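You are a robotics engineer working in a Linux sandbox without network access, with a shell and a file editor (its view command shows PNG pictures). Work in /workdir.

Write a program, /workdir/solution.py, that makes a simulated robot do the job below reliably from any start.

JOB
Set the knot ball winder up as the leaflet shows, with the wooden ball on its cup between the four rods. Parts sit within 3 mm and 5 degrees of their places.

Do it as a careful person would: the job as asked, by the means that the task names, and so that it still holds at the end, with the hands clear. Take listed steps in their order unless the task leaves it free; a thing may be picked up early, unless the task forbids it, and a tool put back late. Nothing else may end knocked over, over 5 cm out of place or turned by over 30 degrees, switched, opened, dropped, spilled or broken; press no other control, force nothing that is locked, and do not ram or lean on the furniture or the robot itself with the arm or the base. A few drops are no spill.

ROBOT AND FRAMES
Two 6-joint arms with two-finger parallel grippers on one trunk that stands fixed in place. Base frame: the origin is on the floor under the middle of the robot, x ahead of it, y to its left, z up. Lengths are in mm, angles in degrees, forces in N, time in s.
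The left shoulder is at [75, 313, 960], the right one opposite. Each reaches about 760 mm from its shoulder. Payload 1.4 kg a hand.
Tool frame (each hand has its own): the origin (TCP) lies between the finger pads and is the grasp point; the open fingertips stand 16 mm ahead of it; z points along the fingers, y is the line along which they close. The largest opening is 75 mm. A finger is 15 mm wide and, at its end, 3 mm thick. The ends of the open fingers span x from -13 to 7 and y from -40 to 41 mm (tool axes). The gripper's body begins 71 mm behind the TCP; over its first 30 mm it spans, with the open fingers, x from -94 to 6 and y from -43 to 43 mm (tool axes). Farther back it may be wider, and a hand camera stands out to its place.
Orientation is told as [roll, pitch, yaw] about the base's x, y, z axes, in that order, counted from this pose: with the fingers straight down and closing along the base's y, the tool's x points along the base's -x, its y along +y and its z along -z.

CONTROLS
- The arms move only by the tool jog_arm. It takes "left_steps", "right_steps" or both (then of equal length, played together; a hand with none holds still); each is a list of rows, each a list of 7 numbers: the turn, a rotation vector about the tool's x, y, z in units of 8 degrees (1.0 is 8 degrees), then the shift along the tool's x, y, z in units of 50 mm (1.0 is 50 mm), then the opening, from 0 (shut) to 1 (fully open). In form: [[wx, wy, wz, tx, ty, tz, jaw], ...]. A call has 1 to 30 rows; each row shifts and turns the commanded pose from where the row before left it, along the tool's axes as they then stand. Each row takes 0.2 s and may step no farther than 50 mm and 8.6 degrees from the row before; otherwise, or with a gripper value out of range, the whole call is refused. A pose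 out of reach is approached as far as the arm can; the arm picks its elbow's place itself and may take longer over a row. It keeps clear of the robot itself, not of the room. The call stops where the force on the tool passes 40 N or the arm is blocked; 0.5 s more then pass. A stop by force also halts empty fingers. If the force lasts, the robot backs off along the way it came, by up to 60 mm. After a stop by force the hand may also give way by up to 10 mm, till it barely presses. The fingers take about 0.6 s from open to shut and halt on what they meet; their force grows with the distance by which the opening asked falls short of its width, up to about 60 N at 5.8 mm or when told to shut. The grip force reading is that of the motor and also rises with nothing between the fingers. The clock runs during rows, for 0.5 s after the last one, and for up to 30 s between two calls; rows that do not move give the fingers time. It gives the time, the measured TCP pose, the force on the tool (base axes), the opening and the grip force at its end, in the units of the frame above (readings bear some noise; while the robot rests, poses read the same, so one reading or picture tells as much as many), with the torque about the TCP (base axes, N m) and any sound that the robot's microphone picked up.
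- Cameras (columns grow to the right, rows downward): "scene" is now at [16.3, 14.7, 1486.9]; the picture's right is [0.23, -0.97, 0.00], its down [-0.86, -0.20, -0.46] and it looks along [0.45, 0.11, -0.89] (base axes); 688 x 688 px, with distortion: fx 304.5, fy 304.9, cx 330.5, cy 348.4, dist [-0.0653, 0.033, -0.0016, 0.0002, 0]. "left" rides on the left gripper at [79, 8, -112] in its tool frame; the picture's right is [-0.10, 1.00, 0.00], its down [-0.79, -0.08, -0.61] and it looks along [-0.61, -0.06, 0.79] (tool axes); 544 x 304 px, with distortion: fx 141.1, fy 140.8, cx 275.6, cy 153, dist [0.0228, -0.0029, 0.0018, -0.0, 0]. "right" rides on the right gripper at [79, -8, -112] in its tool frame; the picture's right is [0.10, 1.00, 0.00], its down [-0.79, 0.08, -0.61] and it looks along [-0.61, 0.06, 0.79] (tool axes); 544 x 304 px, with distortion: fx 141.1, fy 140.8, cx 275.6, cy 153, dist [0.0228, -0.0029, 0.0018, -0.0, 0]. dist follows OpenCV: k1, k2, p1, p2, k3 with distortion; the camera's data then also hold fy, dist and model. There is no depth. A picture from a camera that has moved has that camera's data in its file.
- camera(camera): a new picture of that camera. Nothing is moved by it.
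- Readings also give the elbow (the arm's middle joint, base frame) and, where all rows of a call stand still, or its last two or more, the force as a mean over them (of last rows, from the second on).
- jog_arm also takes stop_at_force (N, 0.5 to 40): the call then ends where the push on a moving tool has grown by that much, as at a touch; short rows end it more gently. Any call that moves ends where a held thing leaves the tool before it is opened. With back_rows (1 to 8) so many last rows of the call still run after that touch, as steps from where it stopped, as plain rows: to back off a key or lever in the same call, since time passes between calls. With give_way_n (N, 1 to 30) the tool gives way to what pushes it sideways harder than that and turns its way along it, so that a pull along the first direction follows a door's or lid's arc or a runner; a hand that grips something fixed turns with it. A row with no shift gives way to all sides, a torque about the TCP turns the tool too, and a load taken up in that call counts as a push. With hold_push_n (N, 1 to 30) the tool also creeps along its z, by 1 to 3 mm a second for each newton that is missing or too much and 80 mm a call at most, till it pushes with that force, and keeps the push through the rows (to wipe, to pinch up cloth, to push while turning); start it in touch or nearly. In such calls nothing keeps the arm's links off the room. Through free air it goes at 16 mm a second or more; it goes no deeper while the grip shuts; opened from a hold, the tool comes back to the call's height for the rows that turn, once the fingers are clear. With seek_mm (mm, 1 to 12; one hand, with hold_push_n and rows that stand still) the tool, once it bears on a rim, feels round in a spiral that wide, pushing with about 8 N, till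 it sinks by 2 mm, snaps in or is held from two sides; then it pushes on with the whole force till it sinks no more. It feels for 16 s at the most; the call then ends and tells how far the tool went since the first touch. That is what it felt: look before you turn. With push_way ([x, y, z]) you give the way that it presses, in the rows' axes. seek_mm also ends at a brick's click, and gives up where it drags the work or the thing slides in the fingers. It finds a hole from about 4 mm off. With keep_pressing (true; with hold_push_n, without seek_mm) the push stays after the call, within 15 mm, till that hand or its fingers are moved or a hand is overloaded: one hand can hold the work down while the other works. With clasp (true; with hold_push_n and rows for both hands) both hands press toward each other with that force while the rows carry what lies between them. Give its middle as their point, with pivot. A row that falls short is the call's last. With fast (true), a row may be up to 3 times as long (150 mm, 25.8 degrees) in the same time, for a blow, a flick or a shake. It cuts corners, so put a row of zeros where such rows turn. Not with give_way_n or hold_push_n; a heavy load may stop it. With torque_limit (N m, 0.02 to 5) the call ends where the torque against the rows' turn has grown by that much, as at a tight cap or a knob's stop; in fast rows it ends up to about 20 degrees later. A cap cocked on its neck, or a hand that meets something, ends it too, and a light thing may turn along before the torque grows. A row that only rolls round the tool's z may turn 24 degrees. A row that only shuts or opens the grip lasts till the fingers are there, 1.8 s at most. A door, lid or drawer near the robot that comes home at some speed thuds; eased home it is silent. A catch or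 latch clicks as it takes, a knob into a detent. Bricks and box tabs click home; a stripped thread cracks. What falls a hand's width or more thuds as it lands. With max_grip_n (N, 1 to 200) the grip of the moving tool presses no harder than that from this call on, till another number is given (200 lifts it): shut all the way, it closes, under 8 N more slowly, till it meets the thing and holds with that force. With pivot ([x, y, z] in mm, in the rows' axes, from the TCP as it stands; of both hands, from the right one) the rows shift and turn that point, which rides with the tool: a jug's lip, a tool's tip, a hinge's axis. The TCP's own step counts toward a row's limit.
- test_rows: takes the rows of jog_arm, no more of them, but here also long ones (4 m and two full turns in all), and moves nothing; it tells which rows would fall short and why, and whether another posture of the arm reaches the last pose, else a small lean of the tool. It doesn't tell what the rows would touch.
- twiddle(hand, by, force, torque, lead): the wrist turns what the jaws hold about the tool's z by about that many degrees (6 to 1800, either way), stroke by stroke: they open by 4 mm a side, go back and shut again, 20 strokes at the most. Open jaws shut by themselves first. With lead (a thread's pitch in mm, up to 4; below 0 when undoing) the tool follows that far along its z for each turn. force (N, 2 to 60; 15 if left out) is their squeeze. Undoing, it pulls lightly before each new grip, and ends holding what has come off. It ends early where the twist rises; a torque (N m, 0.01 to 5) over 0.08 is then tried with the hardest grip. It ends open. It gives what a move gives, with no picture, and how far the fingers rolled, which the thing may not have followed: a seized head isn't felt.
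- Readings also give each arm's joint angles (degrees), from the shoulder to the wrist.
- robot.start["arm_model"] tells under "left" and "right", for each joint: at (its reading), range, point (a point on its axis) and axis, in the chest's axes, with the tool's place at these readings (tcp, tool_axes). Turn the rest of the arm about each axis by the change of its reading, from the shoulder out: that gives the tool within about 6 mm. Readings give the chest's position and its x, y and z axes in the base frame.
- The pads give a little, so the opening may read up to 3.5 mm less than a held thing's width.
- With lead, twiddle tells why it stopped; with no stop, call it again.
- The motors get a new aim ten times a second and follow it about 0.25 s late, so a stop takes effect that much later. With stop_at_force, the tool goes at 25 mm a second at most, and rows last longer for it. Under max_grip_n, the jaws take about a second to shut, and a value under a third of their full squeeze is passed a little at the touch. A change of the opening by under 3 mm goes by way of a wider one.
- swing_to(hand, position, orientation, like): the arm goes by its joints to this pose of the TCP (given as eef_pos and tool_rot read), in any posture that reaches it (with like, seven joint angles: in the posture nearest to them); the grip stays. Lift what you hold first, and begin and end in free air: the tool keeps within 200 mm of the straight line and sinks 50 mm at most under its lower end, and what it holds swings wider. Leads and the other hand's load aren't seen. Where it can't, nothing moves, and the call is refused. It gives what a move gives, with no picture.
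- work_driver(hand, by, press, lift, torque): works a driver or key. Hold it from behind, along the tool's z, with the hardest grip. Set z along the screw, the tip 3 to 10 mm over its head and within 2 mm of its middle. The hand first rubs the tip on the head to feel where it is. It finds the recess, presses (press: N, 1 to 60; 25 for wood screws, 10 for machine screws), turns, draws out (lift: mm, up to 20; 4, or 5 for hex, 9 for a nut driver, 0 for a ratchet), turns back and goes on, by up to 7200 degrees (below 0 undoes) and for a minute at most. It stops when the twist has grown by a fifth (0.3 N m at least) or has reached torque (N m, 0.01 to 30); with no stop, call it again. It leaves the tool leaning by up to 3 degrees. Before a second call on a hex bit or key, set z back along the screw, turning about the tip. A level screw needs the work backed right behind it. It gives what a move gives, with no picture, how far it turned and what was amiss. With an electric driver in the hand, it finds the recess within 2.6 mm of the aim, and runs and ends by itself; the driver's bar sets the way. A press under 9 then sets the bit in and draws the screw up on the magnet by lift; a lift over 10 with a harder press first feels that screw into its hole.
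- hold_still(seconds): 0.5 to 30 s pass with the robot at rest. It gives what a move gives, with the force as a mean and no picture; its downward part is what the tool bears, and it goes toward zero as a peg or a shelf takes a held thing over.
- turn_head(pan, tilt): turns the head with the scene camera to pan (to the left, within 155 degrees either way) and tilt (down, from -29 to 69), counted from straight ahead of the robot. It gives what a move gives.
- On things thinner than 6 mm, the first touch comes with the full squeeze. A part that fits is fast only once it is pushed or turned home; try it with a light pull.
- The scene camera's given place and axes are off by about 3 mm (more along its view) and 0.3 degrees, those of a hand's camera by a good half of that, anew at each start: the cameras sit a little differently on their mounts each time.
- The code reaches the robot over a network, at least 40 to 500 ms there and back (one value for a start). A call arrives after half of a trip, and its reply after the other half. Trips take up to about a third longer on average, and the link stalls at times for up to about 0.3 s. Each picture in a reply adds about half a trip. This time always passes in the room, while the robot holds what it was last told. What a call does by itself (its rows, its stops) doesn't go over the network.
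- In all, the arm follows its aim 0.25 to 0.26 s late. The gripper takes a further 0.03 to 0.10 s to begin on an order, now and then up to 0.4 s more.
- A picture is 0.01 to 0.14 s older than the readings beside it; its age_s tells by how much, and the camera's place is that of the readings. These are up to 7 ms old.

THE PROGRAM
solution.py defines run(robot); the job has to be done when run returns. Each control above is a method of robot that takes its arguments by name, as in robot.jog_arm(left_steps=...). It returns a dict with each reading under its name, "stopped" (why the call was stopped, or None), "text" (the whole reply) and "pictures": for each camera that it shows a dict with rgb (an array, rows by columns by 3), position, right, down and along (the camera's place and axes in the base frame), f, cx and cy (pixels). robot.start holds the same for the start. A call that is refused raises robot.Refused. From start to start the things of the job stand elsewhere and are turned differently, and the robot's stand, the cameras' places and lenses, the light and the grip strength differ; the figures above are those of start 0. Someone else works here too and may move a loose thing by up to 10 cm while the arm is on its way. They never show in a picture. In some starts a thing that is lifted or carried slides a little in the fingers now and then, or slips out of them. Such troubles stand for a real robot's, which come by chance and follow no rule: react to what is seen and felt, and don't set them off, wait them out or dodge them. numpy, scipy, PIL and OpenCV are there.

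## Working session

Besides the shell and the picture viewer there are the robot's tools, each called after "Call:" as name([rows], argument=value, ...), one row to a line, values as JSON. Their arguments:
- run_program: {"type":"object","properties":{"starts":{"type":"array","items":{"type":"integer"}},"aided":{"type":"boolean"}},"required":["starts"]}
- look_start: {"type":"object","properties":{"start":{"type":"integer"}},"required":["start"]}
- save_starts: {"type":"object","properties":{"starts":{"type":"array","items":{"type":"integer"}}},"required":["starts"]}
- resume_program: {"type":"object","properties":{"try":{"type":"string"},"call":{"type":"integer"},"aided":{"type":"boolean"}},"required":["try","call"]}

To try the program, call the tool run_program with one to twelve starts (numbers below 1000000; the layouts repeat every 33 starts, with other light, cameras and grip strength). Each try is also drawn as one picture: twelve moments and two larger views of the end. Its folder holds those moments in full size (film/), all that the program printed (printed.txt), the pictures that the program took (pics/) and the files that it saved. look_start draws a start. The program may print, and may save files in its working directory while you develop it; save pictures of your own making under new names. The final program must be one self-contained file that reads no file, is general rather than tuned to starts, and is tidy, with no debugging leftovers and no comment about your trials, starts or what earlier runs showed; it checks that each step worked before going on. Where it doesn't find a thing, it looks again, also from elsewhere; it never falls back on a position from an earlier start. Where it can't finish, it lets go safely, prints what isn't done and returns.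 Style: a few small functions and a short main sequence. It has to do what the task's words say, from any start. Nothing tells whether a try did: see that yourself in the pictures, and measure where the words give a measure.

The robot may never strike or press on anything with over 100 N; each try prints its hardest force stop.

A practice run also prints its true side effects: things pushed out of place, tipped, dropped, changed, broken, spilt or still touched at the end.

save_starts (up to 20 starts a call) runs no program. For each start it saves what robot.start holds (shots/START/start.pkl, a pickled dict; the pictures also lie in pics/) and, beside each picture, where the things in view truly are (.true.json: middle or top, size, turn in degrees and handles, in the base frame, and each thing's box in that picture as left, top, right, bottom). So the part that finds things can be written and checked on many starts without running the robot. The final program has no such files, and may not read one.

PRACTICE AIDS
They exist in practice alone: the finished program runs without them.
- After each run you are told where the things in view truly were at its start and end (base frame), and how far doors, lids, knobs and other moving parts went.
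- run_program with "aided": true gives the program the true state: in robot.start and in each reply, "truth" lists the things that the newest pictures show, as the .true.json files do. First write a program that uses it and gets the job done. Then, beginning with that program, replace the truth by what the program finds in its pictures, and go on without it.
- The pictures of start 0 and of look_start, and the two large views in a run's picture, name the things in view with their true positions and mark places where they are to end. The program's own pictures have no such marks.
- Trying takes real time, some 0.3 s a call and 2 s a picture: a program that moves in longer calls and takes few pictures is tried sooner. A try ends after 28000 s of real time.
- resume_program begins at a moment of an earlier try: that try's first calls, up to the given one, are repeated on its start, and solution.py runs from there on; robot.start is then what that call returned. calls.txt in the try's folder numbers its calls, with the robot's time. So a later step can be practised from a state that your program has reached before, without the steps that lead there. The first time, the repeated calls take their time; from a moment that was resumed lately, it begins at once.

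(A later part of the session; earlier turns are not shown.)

Call:
run_program(starts=[0,1,2,4,5,6], aided=true)

```text
start 0: the program ran to its end; ended at 1228 s after 672 calls; force stops 0; side effects: none; picture: runs/024_start0/film.png
truly, at the start (base frame, mm): winding rod middle [568.0, 234.0, 805.0], turned -90.0 degrees; winding rod middle [569.0, 186.0, 805.0], turned -90.0 degrees; winding rod middle [520.0, 233.0, 805.0], turned -90.0 degrees; winding rod middle [521.0, 185.0, 805.0], turned -90.0 degrees; cup post middle [455.0, 87.0, 761.0], turned 54.0 degrees; wooden ball middle [549.0, -89.0, 759.0], turned 157.0 degrees; keeper plate middle [460.0, -156.0, 753.0], turned 124.0 degrees; cord end fuser cord middle [429.0, 691.0, 760.0]; fuser plunger middle [280.0, 850.0, 886.0], slid to -0.0 (shut 0.0, open 22.0); cord end fuser middle [350.0, 850.0, 813.0], turned 180.0 degrees
truly, at the end (base frame, mm): winding rod middle [477.0, -3.0, 805.0], turned -61.0 degrees; winding rod middle [513.0, 33.0, 805.0], turned -80.0 degrees; winding rod middle [521.0, 108.0, 798.0], turned -89.0 degrees; winding rod middle [513.0, -3.0, 805.0], turned -90.0 degrees; cup post middle [495.0, 15.0, 768.0], turned 4.0 degrees; wooden ball middle [495.0, 15.0, 806.0], turned 117.0 degrees; keeper plate middle [460.0, -156.0, 753.0], turned 124.0 degrees; rod block middle [519.0, 210.0, 751.0], turned -90.0 degrees
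truly, parts that move: fuser plunger slides from 0 (shut) to 22 (open) mm: -0 at the start, -0 to -0 on the way, -0 at the end
real 1376s cpu 229s

start 1: the program ran to its end; ended at 796 s after 297 calls; force stops 0; side effects: fj rack tipped; picture: runs/024_start1/film.png
truly, at the start (base frame, mm): winding rod middle [534.0, 80.0, 805.0], turned -76.0 degrees; winding rod middle [546.0, 33.0, 805.0], turned -76.0 degrees; winding rod middle [488.0, 68.0, 805.0], turned -76.0 degrees; winding rod middle [499.0, 22.0, 805.0], turned -76.0 degrees; cup post middle [546.0, 150.0, 761.0], turned 44.0 degrees; wooden ball middle [423.0, -296.0, 759.0], turned -137.0 degrees; keeper plate middle [412.0, -197.0, 753.0], turned -21.0 degrees; rod block middle [493.0, 45.0, 751.0], turned -76.0 degrees; ball rest middle [555.0, -235.0, 746.0], turned -90.0 degrees
truly, at the end (base frame, mm): winding rod middle [547.0, -32.0, 817.0], turned -41.0 degrees; winding rod middle [548.0, -46.0, 772.0], turned -131.0 degrees; winding rod middle [496.0, -35.0, 817.0], turned -50.0 degrees; winding rod middle [499.0, -47.0, 773.0], turned -130.0 degrees; cup post middle [530.0, -8.0, 776.0], turned 43.0 degrees; wooden ball middle [423.0, -296.0, 759.0], turned -137.0 degrees; keeper plate middle [412.0, -197.0, 753.0], turned -21.0 degrees; ball rest middle [555.0, -235.0, 746.0], turned -90.0 degrees
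real 1009s cpu 323s

start 2: the program ran to its end; ended at 1560 s after 1139 calls; force stops 1, the hardest at 40 N; side effects: none; picture: runs/024_start2/film.png
truly, at the start (base frame, mm): winding rod middle [568.0, 154.0, 805.0], turned -84.0 degrees; winding rod middle [572.0, 106.0, 805.0], turned -84.0 degrees; winding rod middle [520.0, 149.0, 805.0], turned -84.0 degrees; winding rod middle [524.0, 101.0, 805.0], turned -84.0 degrees; cup post middle [357.0, 102.0, 761.0], turned -169.0 degrees; wooden ball middle [498.0, -138.0, 759.0], turned -114.0 degrees; keeper plate middle [366.0, -177.0, 753.0], turned 63.0 degrees; rod block middle [522.0, 125.0, 751.0], turned -84.0 degrees; ball rest middle [505.0, -185.0, 746.0], turned -90.0 degrees; leaflet middle [732.0, 71.0, 873.0], turned -89.0 degrees
truly, at the end (base frame, mm): winding rod middle [427.0, -53.0, 805.0], turned -140.0 degrees; winding rod middle [503.0, 53.0, 798.0], turned -86.0 degrees; winding rod middle [463.0, -53.0, 805.0], turned -100.0 degrees; winding rod middle [463.0, -17.0, 805.0], turned -51.0 degrees; cup post middle [445.0, -35.0, 768.0], turned 72.0 degrees; wooden ball middle [445.0, -35.0, 806.0], turned -165.0 degrees; keeper plate middle [366.0, -177.0, 753.0], turned 63.0 degrees; ball rest middle [505.0, -185.0, 746.0], turned -90.0 degrees; rod block middle [522.0, 124.0, 751.0], turned -84.0 degrees
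real 2025s cpu 332s

start 4: the program ran to its end; ended at 1165 s after 531 calls; force stops 0; side effects: none; picture: runs/024_start4/film.png
truly, at the start (base frame, mm): winding rod middle [395.0, 309.0, 805.0], turned -70.0 degrees; winding rod middle [411.0, 264.0, 805.0], turned -70.0 degrees; winding rod middle [349.0, 293.0, 805.0], turned -70.0 degrees; winding rod middle [366.0, 248.0, 805.0], turned -70.0 degrees; cup post middle [294.0, 175.0, 761.0], turned -75.0 degrees; wooden ball middle [469.0, -24.0, 759.0], turned 156.0 degrees; keeper plate middle [380.0, -196.0, 753.0], turned -176.0 degrees; rod block middle [358.0, 270.0, 751.0], turned -70.0 degrees; ball rest middle [455.0, -85.0, 746.0], turned -90.0 degrees; cord end fuser cord middle [329.0, 741.0, 760.0]
truly, at the end (base frame, mm): winding rod middle [395.0, 309.0, 805.0], turned -70.0 degrees; winding rod middle [412.0, 264.0, 805.0], turned -72.0 degrees; winding rod middle [413.0, 47.0, 805.0], turned -111.0 degrees; winding rod middle [312.0, 265.0, 768.0], turned -110.0 degrees; cup post middle [395.0, 65.0, 768.0], turned -76.0 degrees; wooden ball middle [395.0, 65.0, 806.0], turned -165.0 degrees; keeper plate middle [380.0, -196.0, 753.0], turned -176.0 degrees; rod block middle [358.0, 269.0, 751.0], turned -70.0 degrees; ball rest middle [455.0, -85.0, 746.0], turned -90.0 degrees
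real 1268s cpu 236s

start 5: the program ran to its end; ended at 1300 s after 653 calls; force stops 0; side effects: none; picture: runs/024_start5/film.png
truly, at the start (base frame, mm): winding rod middle [407.0, 181.0, 805.0], turned -59.0 degrees; winding rod middle [431.0, 140.0, 805.0], turned -59.0 degrees; winding rod middle [365.0, 157.0, 805.0], turned -59.0 degrees; winding rod middle [390.0, 115.0, 805.0], turned -59.0 degrees; cup post middle [503.0, 31.0, 761.0], turned 99.0 degrees; wooden ball middle [332.0, -237.0, 759.0], turned -127.0 degrees; keeper plate middle [547.0, -94.0, 753.0], turned 87.0 degrees; rod block middle [378.0, 136.0, 751.0], turned -59.0 degrees; ball rest middle [455.0, -185.0, 746.0], turned -90.0 degrees; cord end fuser plug middle [330.0, 553.0, 830.0], turned 180.0 degrees; leaflet middle [703.0, -55.0, 873.0], turned -93.0 degrees
truly, at the end (base frame, mm): winding rod middle [376.0, 24.0, 769.0], turned -157.0 degrees; winding rod middle [377.0, -53.0, 805.0], turned -70.0 degrees; winding rod middle [413.0, -53.0, 805.0], turned -60.0 degrees; winding rod middle [415.0, -19.0, 805.0], turned -85.0 degrees; cup post middle [395.0, -35.0, 768.0], turned 99.0 degrees; wooden ball middle [395.0, -35.0, 806.0], turned -97.0 degrees; keeper plate middle [547.0, -94.0, 753.0], turned 87.0 degrees; rod block middle [377.0, 133.0, 751.0], turned -60.0 degrees; ball rest middle [455.0, -185.0, 746.0], turned -90.0 degrees
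real 1458s cpu 222s

start 6: the program ran to its end; ended at 896 s after 530 calls; force stops 0; side effects: none; picture: runs/024_start6/film.png
truly, at the start (base frame, mm): winding rod middle [518.0, 134.0, 805.0], turned -91.0 degrees; winding rod middle [517.0, 86.0, 805.0], turned -91.0 degrees; winding rod middle [470.0, 134.0, 805.0], turned -91.0 degrees; winding rod middle [469.0, 86.0, 805.0], turned -91.0 degrees; cup post middle [649.0, 163.0, 761.0], turned -20.0 degrees; wooden ball middle [427.0, -206.0, 767.0], turned -71.0 degrees; keeper plate middle [481.0, -364.0, 753.0], turned -103.0 degrees; rod block middle [469.0, 110.0, 751.0], turned -91.0 degrees; ball rest middle [427.0, -206.0, 746.0], turned -71.0 degrees
truly, at the end (base frame, mm): winding rod middle [477.0, -67.0, 805.0], turned -120.0 degrees; winding rod middle [477.0, -103.0, 805.0], turned -102.0 degrees; winding rod middle [513.0, -103.0, 805.0], turned -111.0 degrees; winding rod middle [513.0, -67.0, 805.0], turned -111.0 degrees; cup post middle [495.0, -85.0, 768.0], turned -51.0 degrees; wooden ball middle [495.0, -85.0, 806.0], turned -50.0 degrees; keeper plate middle [495.0, -85.0, 861.0], turned -90.0 degrees; ball rest middle [427.0, -204.0, 746.0], turned -70.0 degrees; rod block middle [468.0, 110.0, 751.0], turned -92.0 degrees
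real 1065s cpu 132s
```

```bash
cd /workdir; for s in 1 0 2; do dev/lg 024_start$s 3 130 | grep -E "==|INJECT|plan|Trouble|REFUSED|Error|placed|Not in|stopped|jog_arm" | awk '/INJECT/{f=1} f||/==/' | head -17; done
```

```text
== /workdir/runs/024_start1/out.txt
INJECT drop cup post [545.4 64.4 785.2]
Trouble: the cup post has slipped from the hand
 placed [] stock [0, 1, 2, 3]
Trouble: the cup post isn't to be seen
 placed [] stock [0, 1, 2, 3]
Trouble: no hand can take the fallen cup post
 placed [] stock [0, 1, 2, 3]
Trouble: the cup post isn't to be seen
 placed [] stock [0, 1, 2, 3]
Trouble: the cup post isn't to be seen
 placed [] stock [0, 1, 2, 3]
Trouble: the cup post isn't to be seen
 placed [] stock [0, 1, 2, 3]
Trouble: the cup post isn't to be seen
 placed [] stock [0, 1, 2, 3]
Trouble: no hand can take the fallen cup post
== /workdir/runs/024_start0/out.txt
INJECT drop rod [529 111.6 790.3]
Trouble: the rod has slipped from the hand
 placed [0, 1] stock [1, 2, 3]
 plan rod left cost 5.3 pick -16/30 R477 put 3/30 R546
 plan rod left cost 7.8 pick 13/35 R523 put 40/35 R528
 plan rod left cost 9.1 pick -13/25 R515 put 46/25 R518
Trouble: the rod isn't to be seen
 placed [0, 1, 2, 3, 4] stock []
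Trouble: the rod isn't to be seen
 placed [0, 1, 2, 3, 4] stock []
Trouble: the rod isn't to be seen
 placed [0, 1, 2, 3, 4] stock []
Trouble: the rod isn't to be seen
 placed [0, 1, 2, 3, 4] stock []
Trouble: the rod isn't to be seen
 placed [0, 1, 2, 3, 4] stock []
== /workdir/runs/024_start2/out.txt
INJECT drop cup post [396.5 -4 782.6]
Trouble: the cup post has slipped from the hand
 placed [] stock [0, 1, 2, 3]
 plan cup post left cost 30.7 pick 116/-18 R435 put 1/61 R501
 #600 jog_arm: stopped in row 3 (left hand): the force on the tool passed its limit at 40 N (the readings are from after the stop)
Trouble: the left arm was stopped: stopped in row 3 (left hand): the force on the tool passed its limit at 40 N (the readings are 
 placed [] stock [0, 1, 2, 3]
 plan cup post right cost 3.0 pick 4/25 R453 put -4/25 R468
 plan ball right cost 6.2 pick 60/30 R469 put -4/30 R468
 plan rod left cost 4.8 pick -7/25 R482 put 1/25 R533
 plan rod left cost 8.7 pick -1/30 R503 put 48/30 R511
 plan rod left cost 9.5 pick -29/35 R526 put -57/35 R508
 plan rod left cost 6.7 pick -14/35 R546 put 0/35 R482
INJECT drop rod [504.1 58.5 799.5]
Trouble: the rod has slipped from the hand
 placed [0, 1, 2, 3, 4] stock []
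```

```bash
cd /workdir && for s in 4 5 6; do dev/lg 024_start$s 3 130 | grep -E "==|INJECT|plan|Trouble|REFUSED|Error|placed|Not in|stopped|jog_arm" | awk '/INJECT/{f=1} f||/==/' | head -18; done
```

```text
== /workdir/runs/024_start4/out.txt
INJECT drop rod [369.9 250.1 799.6]
Trouble: the rod has slipped from the hand
 placed [0, 1, 2] stock [2, 3]
Trouble: the rod isn't to be seen
 placed [0, 1, 2] stock [2, 3]
Trouble: no hand can take the fallen rod
 placed [0, 1, 2] stock [2, 3]
Trouble: the rod isn't to be seen
 placed [0, 1, 2] stock [2, 3]
Trouble: the rod isn't to be seen
 placed [0, 1, 2] stock [2, 3]
 plan rod left cost 33.0 pick -10/-21 R285 put -71/69 R409
Trouble: the rod isn't where it was
 placed [0, 1, 2] stock [2, 3]
Trouble: no hand can take the fallen rod
 placed [0, 1, 2] stock [2, 3]
 plan rod left cost 30.1 pick -11/-18 R284 put -71/72 R409
== /workdir/runs/024_start5/out.txt
INJECT drop cup post [455.7 -7.3 768.8]
 plan ball right cost 1.5 pick -2/25 R284 put 3/25 R428
 plan rod left cost 3.7 pick -15/25 R342 put 5/25 R504
 plan rod right cost 5.9 pick 0/25 R529 put -18/25 R454
 plan rod right cost 6.1 pick 2/35 R574 put 3/35 R403
 plan rod left cost 5.3 pick -1/35 R371 put 5/35 R452
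INJECT drop rod [395.1 94.4 796.7]
Trouble: the rod doesn't seem to be in its place
 placed [0, 1, 2, 3, 4] stock []
Trouble: the rod isn't to be seen
 placed [0, 1, 2, 3, 4] stock []
Trouble: the rod isn't to be seen
 placed [0, 1, 2, 3, 4] stock []
Trouble: the rod isn't to be seen
 placed [0, 1, 2, 3, 4] stock []
Trouble: the rod isn't to be seen
 placed [0, 1, 2, 3, 4] stock []
== /workdir/runs/024_start6/out.txt
INJECT drop rod [467.2 85 795.1]
Trouble: the rod has slipped from the hand
 placed [0, 1, 2] stock [1, 2, 3]
 plan rod right cost 6.4 pick -4/35 R559 put -7/35 R506
 plan rod right cost 7.5 pick 9/40 R594 put 15/40 R458
 plan rod left cost 6.5 pick 9/35 R481 put 2/35 R551
 plan keeper right cost 7.8 pick -5/25 R424 put -26/25 R483
INJECT drop keeper [489.6 -282.3 780.8]
Trouble: the keeper has slipped from the hand
 placed [0, 1, 2, 3, 4, 5] stock []
 plan keeper right cost 7.8 pick 24/20 R424 put 14/20 R483
```

View /workdir/runs/024_start1/film.png

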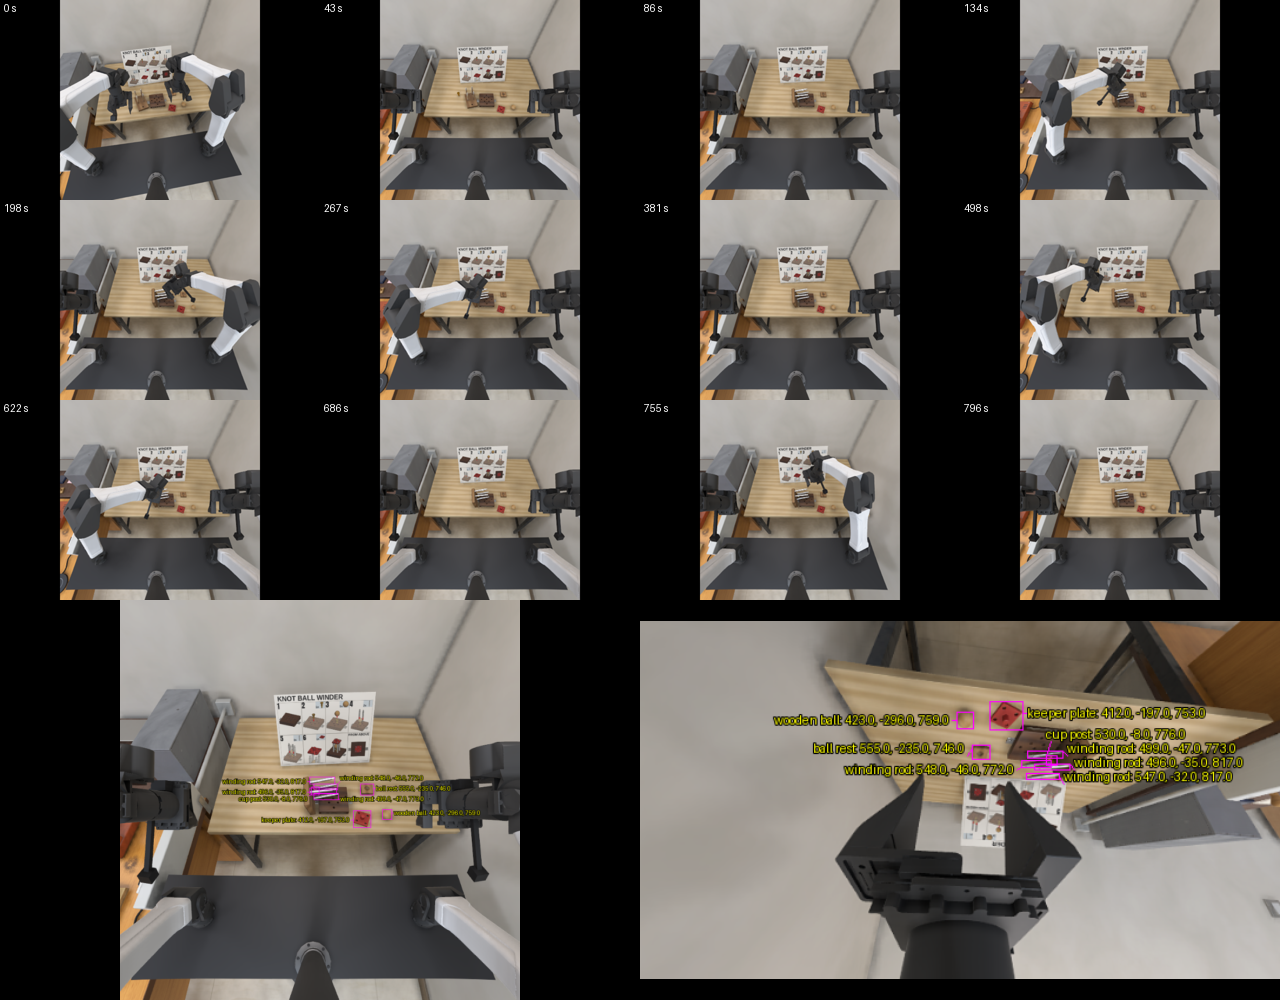

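```bash
cd /workdir; ls; ls dev; wc -l dev/{core,survey,arm,job}.py; cat dev/job.py
```

```text
dev
dev_v1
dev_v2
dev_v3
fallback_023.py
pics
runs
shots
solution.py
start0
__pycache__
arm.py
build.py
core.py
dbg.py
drops.json
ed.py
edge.py
exp1.py
exp2.py
exp3.py
exp4.py
fric.py
harness.py
job.py
kin.py
lg
lib.py
ov.py
plot.py
rp.py
show.py
slides.py
slips.py
stat.sh
stub.py
stub_drop.py
survey.py
vis.py
  423 dev/core.py
   87 dev/survey.py
  188 dev/arm.py
  611 dev/job.py
 1309 total
from core import *
from arm import *
from survey import *
import dbg  #D

WALLS = 465.0
STEPS = [(POST, -PEG * UP), (BALL, 44 * UP), *[(ROD, hole - PEG * UP) for hole in INNER], (KEEPER, (SHOULDER - PEG) * UP)]
DIMPLE = 4.0
SEATS = {BASE: BASE_TOP, BLOCK: BASE_TOP, REST: TABLE_Z + 12 - DIMPLE}


class Bench:
    """What is known about the things on the table."""

    def __init__(self, robot):
        self.robot = robot
        self.arms = [Arm(robot, "left"), Arm(robot, "right")]
        self.base = self.table = self.load = self.watcher = None
        self.loose, self.placed, self.stock = {}, {}, list(range(4))
        self.troubles, self.random = 0, np.random.default_rng(0)

    def other(self, arm):
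        return self.arms[arm is self.arms[0]]

    def goal(self, step):
        return self.base @ pose(STEPS[step][1])

    def rods(self):
        return [self.loose[BLOCK] @ pose(SLOTS[i]) for i in self.stock if BLOCK in self.loose]

    def strays(self, kind):
        """How many of this kind are neither in place nor in the block."""
        placed = [placed for placed, _ in self.placed.values()]
        return 4 - len(self.stock) - placed.count(ROD) if kind is FALLEN_ROD else 1 - placed.count(kind)

    def things(self):
        return [*self.loose.items(), *[(ROD, T) for T in self.rods()], *self.placed.values()]

    def outline(self, kind):
        def stocked(eye):
            slots = [shifted(standing_rod_outline, eye, slot) if i in self.stock else ring(slot * [1, 1, 0], 4.45, 10, 1)
                     for i, slot in enumerate(SLOTS)]
            return np.vstack([block_outline(eye), *slots])
        return stocked if kind is BLOCK else kind.outline

    def room(self, points, but=None):
        """The least gap between the points and everything but the thing that has this point in it."""
        gaps = [kind.distance(T, points) for kind, T in [(BASE, self.base), *self.things()]
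                if but is None or kind.distance(T, but) > 0]
        return min(*gaps, WALLS - np.abs(points[..., 1]).max())

    def surface(self, point):
        """The height at which a thing over this point rests."""
        for kind, T in [(BASE, self.base), *self.loose.items()]:
            if kind in SEATS and kind.distance(T, np.r_[point[:2], TABLE_Z + 6]) < 0:
                return SEATS[kind]
        return TABLE_Z

    def search(self, view, kind, least):
        area = self.table.copy()
        for slab_kind, T in [(BASE, self.base), (BLOCK, self.loose.get(BLOCK))]:
            if T is not None and slab_kind is not kind and kind.grip is None:
                area &= (np.abs(place(np.linalg.inv(T), GRID)[..., :2]) > slab_kind.solid[0][:2]).any(2)
        found = search(view, kind, area, self.surface if kind.grip else lambda _: TABLE_Z, self.outline(kind))
        dbg.seen(self, view, kind, found)  #D
        return found.T if found and found.share > least else None


def survey(bench):
    """Finds the base and the loose things with the scene camera."""
    park(bench)
    view = View(bench.robot.camera(camera="scene")["pictures"]["scene"])
    bench.table, leaflet = free_table(view)
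    bench.loose = {} if leaflet is None else {LEAFLET: leaflet}
    if bench.base is None:
        bench.base = bench.search(view, BASE, 0.3)
        if bench.base is None:
            raise Trouble("the base isn't to be seen")
        bench.base[2, 3] = BASE_TOP
    for kind in (BLOCK, KEEPER, POST, REST, BALL, FALLEN_ROD):
        T = bench.search(view, kind, 0.25) if bench.strays(kind) > 0 else None
        if T is not None:
            bench.loose[kind] = T


def park(bench):
    for arm in sorted(bench.arms, key=lambda arm: arm is not bench.watcher):
        arm.park()


def solids(things):
    return [place(T, shell) for kind, T in things if kind is not LEAFLET for shell in kind.shells]


def look(bench, arm):
    """A picture from the hand, with the arm's error corrected from the base in it."""
    view = arm.look().without(bench.other(arm).solids())
    held = [(bench.load.kind, bench.load.T)] if bench.load else []
    view.good = arm.observe(view.without(solids(held + bench.things())), BASE,
                            lambda e: view.T @ np.linalg.inv(arm.true_pose(arm.q, e) @ view.mount) @ bench.base, 0.5).good
    view.T = arm.T @ view.mount
    return view


def toward(bench, view, kind, T):
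    """The view, less what stands in front of the thing at T or holds its foot."""
    def distance(kind, P):
        return np.hypot(*(P[:3, 3] - view.eye)[:2]) - 30 * (kind is KEEPER and P[2, 3] > BASE_TOP)
    nearer = [thing for thing in bench.things() if distance(*thing) < distance(kind, T) - 5]
    return view.without(solids(nearer), bench.surface(T[:3, 3]) - 2 * lies(T))


def vantage(arm, point, aside=0, tilt=25, out=0):
    """A tool pose high over this point, or as near to that as the arm reaches."""
    heading = arm.heading(point)
    out += np.clip(arm.span(point), 250, 500) - arm.span(point)
    return pose(np.r_[(point + out * level(heading))[:2], CLEAR_Z + 10], leaning(heading + aside, tilt))


def calibrate(bench, arm):
    """Looks at the base from several sides till the arm's error is known."""
    good = 0
    for aside, tilt, out in [(0, 25, 0), (20, 35, 20), (-20, 22, 20), (0, 30, -30), (10, 20, 0)]:
        arm.move(vantage(arm, bench.base[:3, 3], aside, tilt, out), pace=40)
        good += look(bench, arm).good
        if good == 3:
            arm.calibrated = True
            return
    raise Trouble(f"the {arm.hand} camera doesn't find the base")


def look_closer(bench, kind):
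    """Looks for a thing with the hands' cameras: where it seemed to be, then all over the table."""
    points = [bench.base[:3, 3] + [x, y, 0] for x in (-30, 130) for y in (0, 220, -220)]
    if kind in bench.loose:
        points.insert(0, bench.loose.pop(kind)[:3, 3])
    for point in points:
        arm = min(bench.arms, key=lambda arm: arm.span(point))
        bench.other(arm).park()
        arm.move(vantage(arm, point), pace=40)
        T = bench.search(look(bench, arm), kind, kind.plain + 0.05)
        if T is not None:
            bench.loose[kind] = T
            return
    raise Trouble(f"the {kind.name} isn't to be seen")


def grasps(kind, T, floor):
    """Tool poses on the thing, with the fingertips clear of the floor."""
    if lies(T):
        leans = [(bearing(T[:3, 2]) + flip, tilt) for flip in (0, 180) for tilt in range(-27, 50, 3)]
    else:
        leans = [(bearing(T[:3, 0]) + spin, tilt) for spin in range(0, 360, 10) for tilt in range(10, 56, 5)]
    for R in (leaning(*lean) for lean in leans):
        tool = pose(place(T, kind.grip[0] * UP) - R @ PAD, R)
        yield moved(tool, [0, 0, max(0, floor + 2.5 - place(tool, finger_points(0, 1))[:, 2].min())])


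def strain(bench, arm, tool, opening, but=None, margin=12):
    """How awkward or tight a tool pose is; infinite where it won't do."""
    (heading, tilt), span = lean_of(tool), arm.span(tool[:3, 3])
    aside = (heading - arm.heading(tool[:3, 3]) + 180) % 360 - 180
    if abs(aside) > (120 if tilt < 0 else 90) or span > 500 + 4.2 * max(tilt, 0) or not -30 < tilt < 85:
        return np.inf
    points = place(tool, hand_points(opening))
    room = bench.room(points, but)
    if room < margin - 14 or points[:, 2].min() < TABLE_Z:
        return np.inf
    return (aside / 35) ** 2 + ((tilt - 25) / 17) ** 2 + (span / 420) ** 2 + (max(0, margin - room) / 4) ** 2


def remembered(function):
    """A function of an arm and a tool pose that is worked out once for each."""
    known = {}

    def answer(arm, tool):
        key = arm, np.int32(np.round(tool[:3] * [30, 30, 30, 0.7])).tobytes()
        if key not in known:
            known[key] = function(arm, tool)
        return known[key]
    return answer


def plan(bench, kind, starts, goals):
    """The arm, start, tool pose there and goal that leave most room; None where no hand can do it."""
    inside = [place(start, kind.grip[0] * UP) for start in starts]
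    at_goal = remembered(lambda arm, tool: strain(bench, arm, tool, kind.grip[1] + 10, inside[0] if kind is not ROD else None))
    reaches = remembered(lambda arm, tool: arm.reaches(tool, max(CLEAR_Z, tool[2, 3] + (100 if kind is ROD else 60))))
    options = []
    for arm in bench.arms:
        for start, point in zip(starts, inside):
            floor = bench.surface(point)
            for tool in grasps(kind, start, floor + DIMPLE * (floor == SEATS[REST])):
                cost = strain(bench, arm, tool, kind.grip[1] + 20, point) + bench.troubles * bench.random.random()
                if cost < np.inf:
                    ends = np.array(goals) @ np.linalg.inv(start) @ tool
                    options += [(cost + at_goal(arm, end), arm, start, tool, goal, end) for goal, end in zip(goals, ends)]
    for cost, arm, start, tool, goal, end in sorted(options, key=lambda option: option[0]):
        if cost < np.inf and reaches(arm, tool) and reaches(arm, end):
            dbg.planned(kind, cost, arm, tool, end)  #D
            return arm, start, tool, goal
    return None


def locate(bench, arm, kind, cov):
    """Corrects the place of a loose thing from a hand picture; gives the covariance that is left."""
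    view, T = look(bench, arm), bench.loose[kind]
    view = view if kind is BLOCK else toward(bench, view, kind, T).without([])
    found = kind.fit(view, T, cov + spread(1.5, 1.5, 0.5, 0.2, 0.2, 1), bench.outline(kind))
    dbg.located(bench, view, kind, T, found)  #D
    if found.share < 0.35:
        raise Trouble(f"the {kind.name} isn't where it was")
    bench.loose[kind] = settled(T, found.T)
    return found.cov


class Load:
    """A thing in a hand. Its slide in the fingers is a part of the arm's error."""

    def __init__(self, bench, arm, kind, T):
        self.bench, self.arm, self.kind, self.origin = bench, arm, kind, T
        self.gripped = pose(-PAD) @ np.linalg.inv(arm.T) @ T
        arm.error[18:] = arm.error_cov[18:] = arm.error_cov[:, 18:] = 0

    def held(self, e):
        return moved(pose(PAD), e[18:]) @ self.gripped

    @property
    def T(self):
        return self.arm.T @ self.held(self.arm.error)

    def tool(self, T):
        return T @ np.linalg.inv(self.held(self.arm.error))

    def in_hand(self):
        return self.arm.width > 5

    def move(self, *targets, **manner):
        self.arm.move(*map(self.tool, targets), **manner)
        if not self.in_hand():
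            raise Trouble(f"the {self.kind.name} has slipped from the hand")

    def settle(self, T):
        self.arm.settle(self.tool(T), self.held(self.arm.error)[:3, 3], 0.9)

    def slide(self, down, doubt):
        """Allows for a slide of about so much down through the fingers."""
        arm = self.arm
        way = np.r_[np.zeros(18), -UP @ arm.T[:3, :3], 0, 0, 0]
        arm.error, arm.error_cov = arm.error + down * way, arm.error_cov + doubt ** 2 * np.outer(way, way)

    def measure(self, own, side, slack):
        """Corrects the thing's pose from both pictures; gives how well it fits them."""
        bench, arm = self.bench, self.arm
        arm.error_cov = arm.error_cov + spread(*np.zeros(18), *slack)
        fits = [arm.observe(toward(bench, side, self.kind, self.T), self.kind,
                            lambda e: arm.true_pose(arm.q, e) @ self.held(e), 0.3),
                arm.observe(toward(bench, own, self.kind, self.T), self.kind,
                            lambda e: own.T @ np.linalg.inv(own.mount) @ self.held(e), 0.3)]
        dbg.watched(self)  #D
        return sum((found.share - 0.4) * found.count for found in fits)

    def watch(self, afresh=False):
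        """Looks at the thing from its own hand and from the side; afresh, it may have moved in the fingers."""
        arm = self.arm
        views = look(self.bench, arm), look(self.bench, self.bench.other(arm))
        if not afresh:
            self.measure(*views, (0.4, 0.3, 0.4, 0.3, 0.5, 0.2))
            return
        before, guesses = (arm.error, arm.error_cov), []
        for down in (0, 8, 16):
            arm.error, arm.error_cov = before
            self.slide(down, 3 * (down > 0))
            guesses.append((self.measure(*views, (2.5, 2, 2.5, 3, 4, 1.5)) - down / 5, arm.error, arm.error_cov))
        print("  guesses", np.array([guess[0] for guess in guesses]), end=" ")  #D
        _, arm.error, arm.error_cov = max(guesses, key=lambda guess: guess[0])
        print("slid", arm.T[:3, :3] @ arm.error[18:21], dbg.true(self.bench.robot, self.kind, self.T))  #D


def pick_up(bench, arm, kind, start, tool):
    """Goes down to the thing in stages, looking at each, then grips and lifts it."""
    source = kind if kind is not ROD else FALLEN_ROD if lies(start) else BLOCK
    within, tool = (np.linalg.inv(bench.loose[source]) @ T for T in (start, tool))
    arm.opening = kind.grip[1] + 20
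    target = bench.loose[source] @ tool
    arm.move(moved(target, [0, 0, max(CLEAR_Z - target[2, 3], 60)]), pace=40)
    cov = spread(8, 8, 5 if kind is BALL else 1, 0.3, 0.3, 3)
    for rise in (60, 25, 0, 0):
        cov = locate(bench, arm, source, cov)
        target = bench.loose[source] @ tool
        if arm.T[2, 3] > target[2, 3] + rise + 10:
            arm.move(moved(target, [0, 0, rise + 10]), moved(target, [0, 0, rise]), pace=20 if rise else 8)
    arm.settle(target, PAD, 1.5)
    arm.grip(0)
    print(f"  #{bench.robot.n} gripped {arm.width}", step_to(target, arm.T)[:3])  #D
    if abs(arm.width + 1.5 - kind.grip[1]) > 3.5:
        raise Trouble(f"the fingers have missed the {kind.name}")
    bench.load = load = Load(bench, arm, kind, bench.loose[source] @ within)
    if source is BLOCK:
        bench.stock.remove(np.linalg.norm(SLOTS - within[:3, 3], axis=1).argmin())
    else:
        del bench.loose[kind]
    load.move(*[moved(load.T, [0, 0, z]) for z in (5, 10, 15, 20, 25, 35, 50 if kind is ROD else 40)])
    return load


def shortest_way(stops, clear):
    """The stops after the first on the shortest chain of clear lines to the second."""
    points = np.array(stops)[:, :3, 3]
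    lengths = np.linalg.norm(points[:, None] - points, axis=2) + 20 * (1 - np.eye(len(stops)))
    queue, reached = [(0, 0, [0])], set()
    while queue:
        _, so_far, way = heapq.heappop(queue)
        if way[-1] not in reached and (len(way) == 1 or clear(stops[way[-2]], stops[way[-1]])):
            if way[-1] == 1:
                return [stops[k] for k in way[1:]]
            reached.add(way[-1])
            for k, length in enumerate(so_far + lengths[way[-1]]):
                heapq.heappush(queue, (length + lengths[k, 1], length, way + [k]))
    return None


def carry(load, goal):
    """Takes the thing to this pose by the shortest way that is clear and within reach."""
    arm, held = load.arm, load.held(load.arm.error)
    points = np.vstack([place(held, load.kind.cloud), hand_points(load.kind.grip[1])])

    def room(A, B):
        swept = np.array([place(T, points) for T in [A, *line(A, B, 10, 5)]])
        return min(load.bench.room(swept), swept[..., 2].min() - TABLE_Z)

    ends, sides = [arm.T, load.tool(goal)], [0 * UP] + [80 * level(angle) for angle in range(0, 360, 45)]
    stops = [moved(T, side + z * UP) for T in ends for side in sides for z in range(0, 121, 30)]
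    stops = ends + [T for T in stops if arm.joints_for(moved(T, 10 * level(arm.heading(T[:3, 3]))), arm.q) is not None]
    wanted = min(15, *(room(T, T) - 2 for T in ends))
    way = shortest_way(stops, lambda A, B: room(A, B) > wanted)
    if not way or not arm.can_follow(way):
        raise Trouble(f"there is no clear way for the {load.kind.name}")
    print(f"  carry wanted {wanted:.0f}", *[T[:3, 3].round() for T in [ends[0], *way]])  #D
    load.move(*[T @ held for T in way for _ in range(2)])


def hindrance(bench, eye, point):
    """How much rods and ball overlap this point as seen from the eye."""
    ahead, cost = level(bearing(point - eye)), 0
    for kind, T in bench.things():
        beyond, beside = (T[:3, 3] - point) @ ahead, (T[:3, 3] - point) @ np.cross(UP, ahead)
        if kind in (ROD, BALL) and -170 < beyond < 70:
            cost += np.clip((kind.grip[1] / 2 + 10 - abs(beside)) / 5, 0, 2) * (1.5 if beyond < 0 else 0.5)
    return cost


def stand_by(bench, load, goal):
    """Brings the idle hand to where its camera sees the goal from the side."""
    arm, point, holder = bench.other(load.arm), goal[:3, 3], load.tool(goal)
    busy = cKDTree(np.vstack([place(T, hand_points(load.kind.grip[1] + 10)) for T in (holder, load.arm.T, moved(holder, 50 * UP))]))

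    def gap(tool):
        return busy.query(place(tool, hand_points(20)))[0].min()

    options = []
    for facing in arm.heading(point) + np.arange(-60, 61, 12):
        for far, height in [(190, 85), (190, 125), (190, 170), (230, 100), (230, 150), (230, 200)]:
            eye = np.r_[(point - far * level(facing))[:2], BASE_TOP + height]
            cost = hindrance(bench, eye, point) + 8 * np.cos(np.radians(facing - lean_of(holder)[0])) ** 2 + far / 30
            cost += ((np.degrees(np.arctan2(eye[2] - point[2] - PEG, far)) - 28) / 12) ** 2
            for aside in (-40, 40):
                R = leaning(facing + aside, 77 - np.degrees(np.arctan2(height, 0.75 * far)))
                tool = pose(eye - R @ LENS, R)
                total = cost + 0.3 * strain(bench, arm, tool, 20, margin=30)
                if total < np.inf:
                    options.append((total + (max(0, 45 - gap(tool)) / 10) ** 2, tool, facing, aside, far, height))
    for cost, tool, *rest in sorted(options, key=lambda option: option[0]):
        above = moved(tool, [0, 0, max(0, CLEAR_Z - tool[2, 3])])
        closer = moved(tool, 20 * unit((holder - tool)[:3, 3] * [1, 1, 0]))
        if min(map(gap, [*line(arm.T, above, 30, 10), tool])) > 22 and arm.can_follow([above, tool, closer]):
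            print(f"  stand by cost {cost:.1f} across {rest[0] - lean_of(holder)[0]:.0f} gap {gap(tool):.0f} hind {hindrance(bench, place(tool, LENS), point):.1f}", rest[1:])  #D
            arm.opening, bench.watcher = 20, arm
            arm.move(above, tool, pace=35)
            return


def hover(load, T):
    """Holds the thing at this pose, as both cameras see it."""
    load.move(moved(T, [0, 0, 5]), T, pace=7, learn=True)
    for _ in range(3):
        load.watch()
        if np.linalg.norm(step_to(load.T, T)[:3] * [1, 1, 0.35]) < 1:
            return
        load.settle(T)


def press(load, goal):
    """Pushes lightly down over the goal for as long as the thing sinks."""
    for _ in range(30):
        z = load.T[2, 3]
        load.move(moved(goal, [0, 0, z - 6 - goal[2, 3]]), pace=3)
        if load.T[2, 3] > z - 1.5:
            return


def insert(load, goal, outward):
    """Tries in a spiral till the pegs enter their holes, leaning outward to spare the ball, then pushes home."""
    lean, entry = np.cross(UP, outward), moved(goal, PEG * UP)
    for trial in range(30):
        aside = 0.8 * np.sqrt(max(0, trial % 15 - 1)) * level(bearing(outward) + 137.5 * (trial - 2))
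        aim = moved(entry, np.r_[aside, 5 * lean])
        hover(load, moved(aim, 4 * UP))
        before = step_to(entry, load.T)[:3]  #D
        load.move(moved(aim, -6 * UP), pace=2.5)
        print(f"  #{load.bench.robot.n} peck {trial}", before, step_to(entry, load.T)[:3], load.arm.force)  #D
        if load.T[2, 3] < entry[2, 3] - 2:
            press(load, moved(goal, np.r_[0, 0, 0, 1.5 * lean]))
            load.watch()
            print("  pressed", step_to(goal, load.T), load.arm.force)  #D
            if load.T[2, 3] < goal[2, 3] + 3.5:
                return
        # Held up neither at the rim nor at the bottom, it has slid in the fingers.
        slid = (load.T[2, 3] - goal[2, 3] + 3) % PEG - 3
        if slid > 3.5:
            load.slide(slid, 3)
        afresh = slid > 3.5 or trial % 4 == 3
        load.move(moved(load.T, 1.5 * outward + (entry[2, 3] + (25 if afresh else 8) - load.T[2, 3]) * UP), pace=4)
        if afresh:
            load.watch(afresh)
    raise Trouble(f"the {load.kind.name} doesn't go in")


def set_down(load, goal):
    load.move(moved(goal, [0, 0, 7]), pace=10)
    load.move(moved(goal, [0, 0, -3]), pace=2.5)
    print("  set down", step_to(goal, load.T), load.arm.force)  #D


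def let_go(bench):
    arm, kind = bench.load.arm, bench.load.kind
    arm.move(arm.T)
    arm.grip(kind.grip[1] + (20 if kind in (POST, BALL) else 10))
    bench.load = None
    arm.rise(arm.T[2, 3] + 35, pace=8)


def fit_in(bench, goal, outward):
    """Carries the held thing to its goal and seats it there, watched by the idle hand."""
    load = bench.load
    carry(load, moved(goal, 22 * outward + UP * (25 if load.kind is BALL else 40)))
    stand_by(bench, load, goal)
    load.watch(afresh=True)
    if load.kind is BALL:
        hover(load, moved(goal, [0, 0, 7]))
        set_down(load, goal)
    else:
        insert(load, goal, outward)
    let_go(bench)


def put_down(bench, goal):
    carry(bench.load, moved(goal, [0, 0, 30]))
    set_down(bench.load, goal)
    let_go(bench)


def free_spots(bench):
    """Places on the table near a shoulder, the roomiest first, each with the heading from that shoulder."""
    inside, options = cv2.erode(np.uint8(bench.table), disc(110), borderValue=0), []
    for point in GRID[::10, ::10][inside[::10, ::10] > 0] + TABLE_Z * UP:
        arm = min(bench.arms, key=lambda arm: arm.span(point))
        room = bench.room(ring(point + 10 * UP, 55, 12, 0)[:, :3])
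        options.append((abs(arm.span(point) - 340) - 2 * room, point, arm.heading(point)))
    return [option[1:] for option in sorted(options, key=lambda option: option[0])]


def bring_near(bench, kind, starts):
    """Lays a fallen thing where a hand can take it so as to stand it up."""
    fallen = FALLEN_ROD if kind is ROD else kind
    lying = fallen.rests[-1]
    for point, heading in free_spots(bench)[:12:3]:
        rest = moved(lying, point - place(lying, fallen.patch[0] * UP) * [1, 1, 0])
        turns = heading - bearing(-lying[:3, 2]) + np.arange(-75, 76, 15)
        way = plan(bench, kind, starts, [spun(pose(point), yaw) @ pose(-point) @ rest for yaw in turns])
        if way:
            pick_up(bench, way[0], kind, *way[1:3])
            put_down(bench, way[3])
            return
    raise Trouble(f"no hand can take the fallen {kind.name}")


def shows(bench, views, kind, T, expected):
    """Whether the views show the thing at this pose; where it is hidden, what was expected."""
    fits = [kind.fit(toward(bench, view, kind, T), T, spread(1.5, 1.5, 1.5, 1, 1, 1)) for view in views]
    dbg.inspected(bench, views, kind, T, fits)  #D
    count = sum(found.count for found in fits)
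    return sum(found.share * found.count for found in fits) > kind.plain * count if count > 15 else expected


def views_around(bench, point):
    views = []
    for arm in bench.arms:
        for aside in (-25, 25):
            arm.move(vantage(arm, point, aside, 35, -60), pace=40)
            views.append(look(bench, arm))
        arm.park()
    return views


def take_stock(bench, step):
    """Sees which parts are in place after a step that went wrong, and which slots still hold a rod."""
    views = views_around(bench, bench.base[:3, 3])
    for k in sorted({step, *bench.placed}):
        kind, T = bench.placed.get(k, (STEPS[k][0], bench.goal(k)))
        if shows(bench, views, kind, T, k in bench.placed) or kind is POST and 1 in bench.placed:
            bench.placed[k] = kind, T
        else:
            bench.placed.pop(k, None)
    survey(bench)
    if STEPS[step][0] is ROD:
        look_closer(bench, BLOCK)
        park(bench)
        views = views_around(bench, bench.loose[BLOCK][:3, 3])
        bench.stock = [i for i, slot in enumerate(SLOTS) if shows(bench, views, ROD, bench.loose[BLOCK] @ pose(slot), i in bench.stock)]
    print("  placed", list(bench.placed), "stock", bench.stock)  #D


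def find(bench, kind):
    """The poses from which a thing of this kind can be taken."""
    survey(bench)
    if kind is ROD:
        in_the_way = FALLEN_ROD in bench.loose and bench.surface(place(bench.loose[FALLEN_ROD], 58 * UP)) > TABLE_Z
        kind = BLOCK if bench.stock and not in_the_way else FALLEN_ROD
    if bench.troubles or kind not in bench.loose or lies(bench.loose[kind]):
        look_closer(bench, kind)
        park(bench)
    T = bench.loose[kind]
    return {BLOCK: bench.rods(), FALLEN_ROD: [T, T @ pose(116 * UP, turn([0, 180, 0]))]}.get(kind, [T])


def do_step(bench, step):
    """Takes the next part to its place and checks that all parts so far are still in theirs."""
    kind, offset = STEPS[step]
    starts = find(bench, kind)
    way = plan(bench, kind, starts, [spun(bench.goal(step), yaw) for yaw in range(0, 360, 90 if kind is KEEPER else 10)])
    if way is None and lies(starts[0]):
        return bring_near(bench, kind, starts)
    if way is None:
        raise Trouble(f"no hand can carry the {kind.name} to its place")
    arm, start, tool, goal = way
    pick_up(bench, arm, kind, start, tool)
    fit_in(bench, goal, bench.base[:3, :3] @ unit(offset * [1, 1, 0]))
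    bench.placed[step] = kind, goal
    views = [look(bench, arm) for arm in bench.arms]
    for kind, T in bench.placed.values():
        if (kind is not POST or step == 0) and not shows(bench, views, kind, T, True):
            raise Trouble(f"the {kind.name} doesn't seem to be in its place")


def back_off(bench):
    """Frees the hands; what is still held goes back to where it was, or else straight down."""
    load = bench.load
    if load and load.in_hand():
        try:
            load.move(moved(load.T, [0, 0, 25]), pace=6)
            bench.other(load.arm).park()
            if load.kind is ROD and not lies(load.origin):
                fit_in(bench, load.origin, 0 * UP)
            else:
                put_down(bench, load.origin)
        except Trouble:
            press(load, load.T)
            let_go(bench)
    bench.load = None
    for arm in bench.arms:
        if arm.opening == 0:
            arm.grip(min(75, arm.width + 15))
    park(bench)


def prepare(bench):
    """Finds the base and lets both arms learn their errors from it."""
    pan, tilt = [(0, 58), (15, 52), (-15, 64)][bench.troubles % 3]
    bench.robot.turn_head(pan=pan, tilt=tilt)
    bench.base = None
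    survey(bench)
    for arm in bench.arms:
        arm.forget()
        calibrate(bench, arm)
        arm.park()


def run(robot):
    bench, step, sure = Bench(robot), 0, True
    for _ in range(25):
        try:
            if not sure:
                back_off(bench)
            if not all(arm.calibrated for arm in bench.arms):
                prepare(bench)
            elif not sure:
                take_stock(bench, step)
            sure = True
            if len(bench.placed) == len(STEPS) or bench.troubles > 8:
                break
            step = min(set(range(len(STEPS))) - set(bench.placed))
            print("STEP", STEPS[step][0].name)  #D
            do_step(bench, step)
        except (Trouble, robot.Refused) as trouble:
            print("Trouble:", trouble)
            bench.troubles, sure = bench.troubles + 1, False
    with contextlib.suppress(Trouble, robot.Refused):
        back_off(bench)
    missing = [kind.name for step, (kind, _) in enumerate(STEPS) if step not in bench.placed]
    print("Not in place: " + ", ".join(missing) if missing else "The winder is set up.")
```

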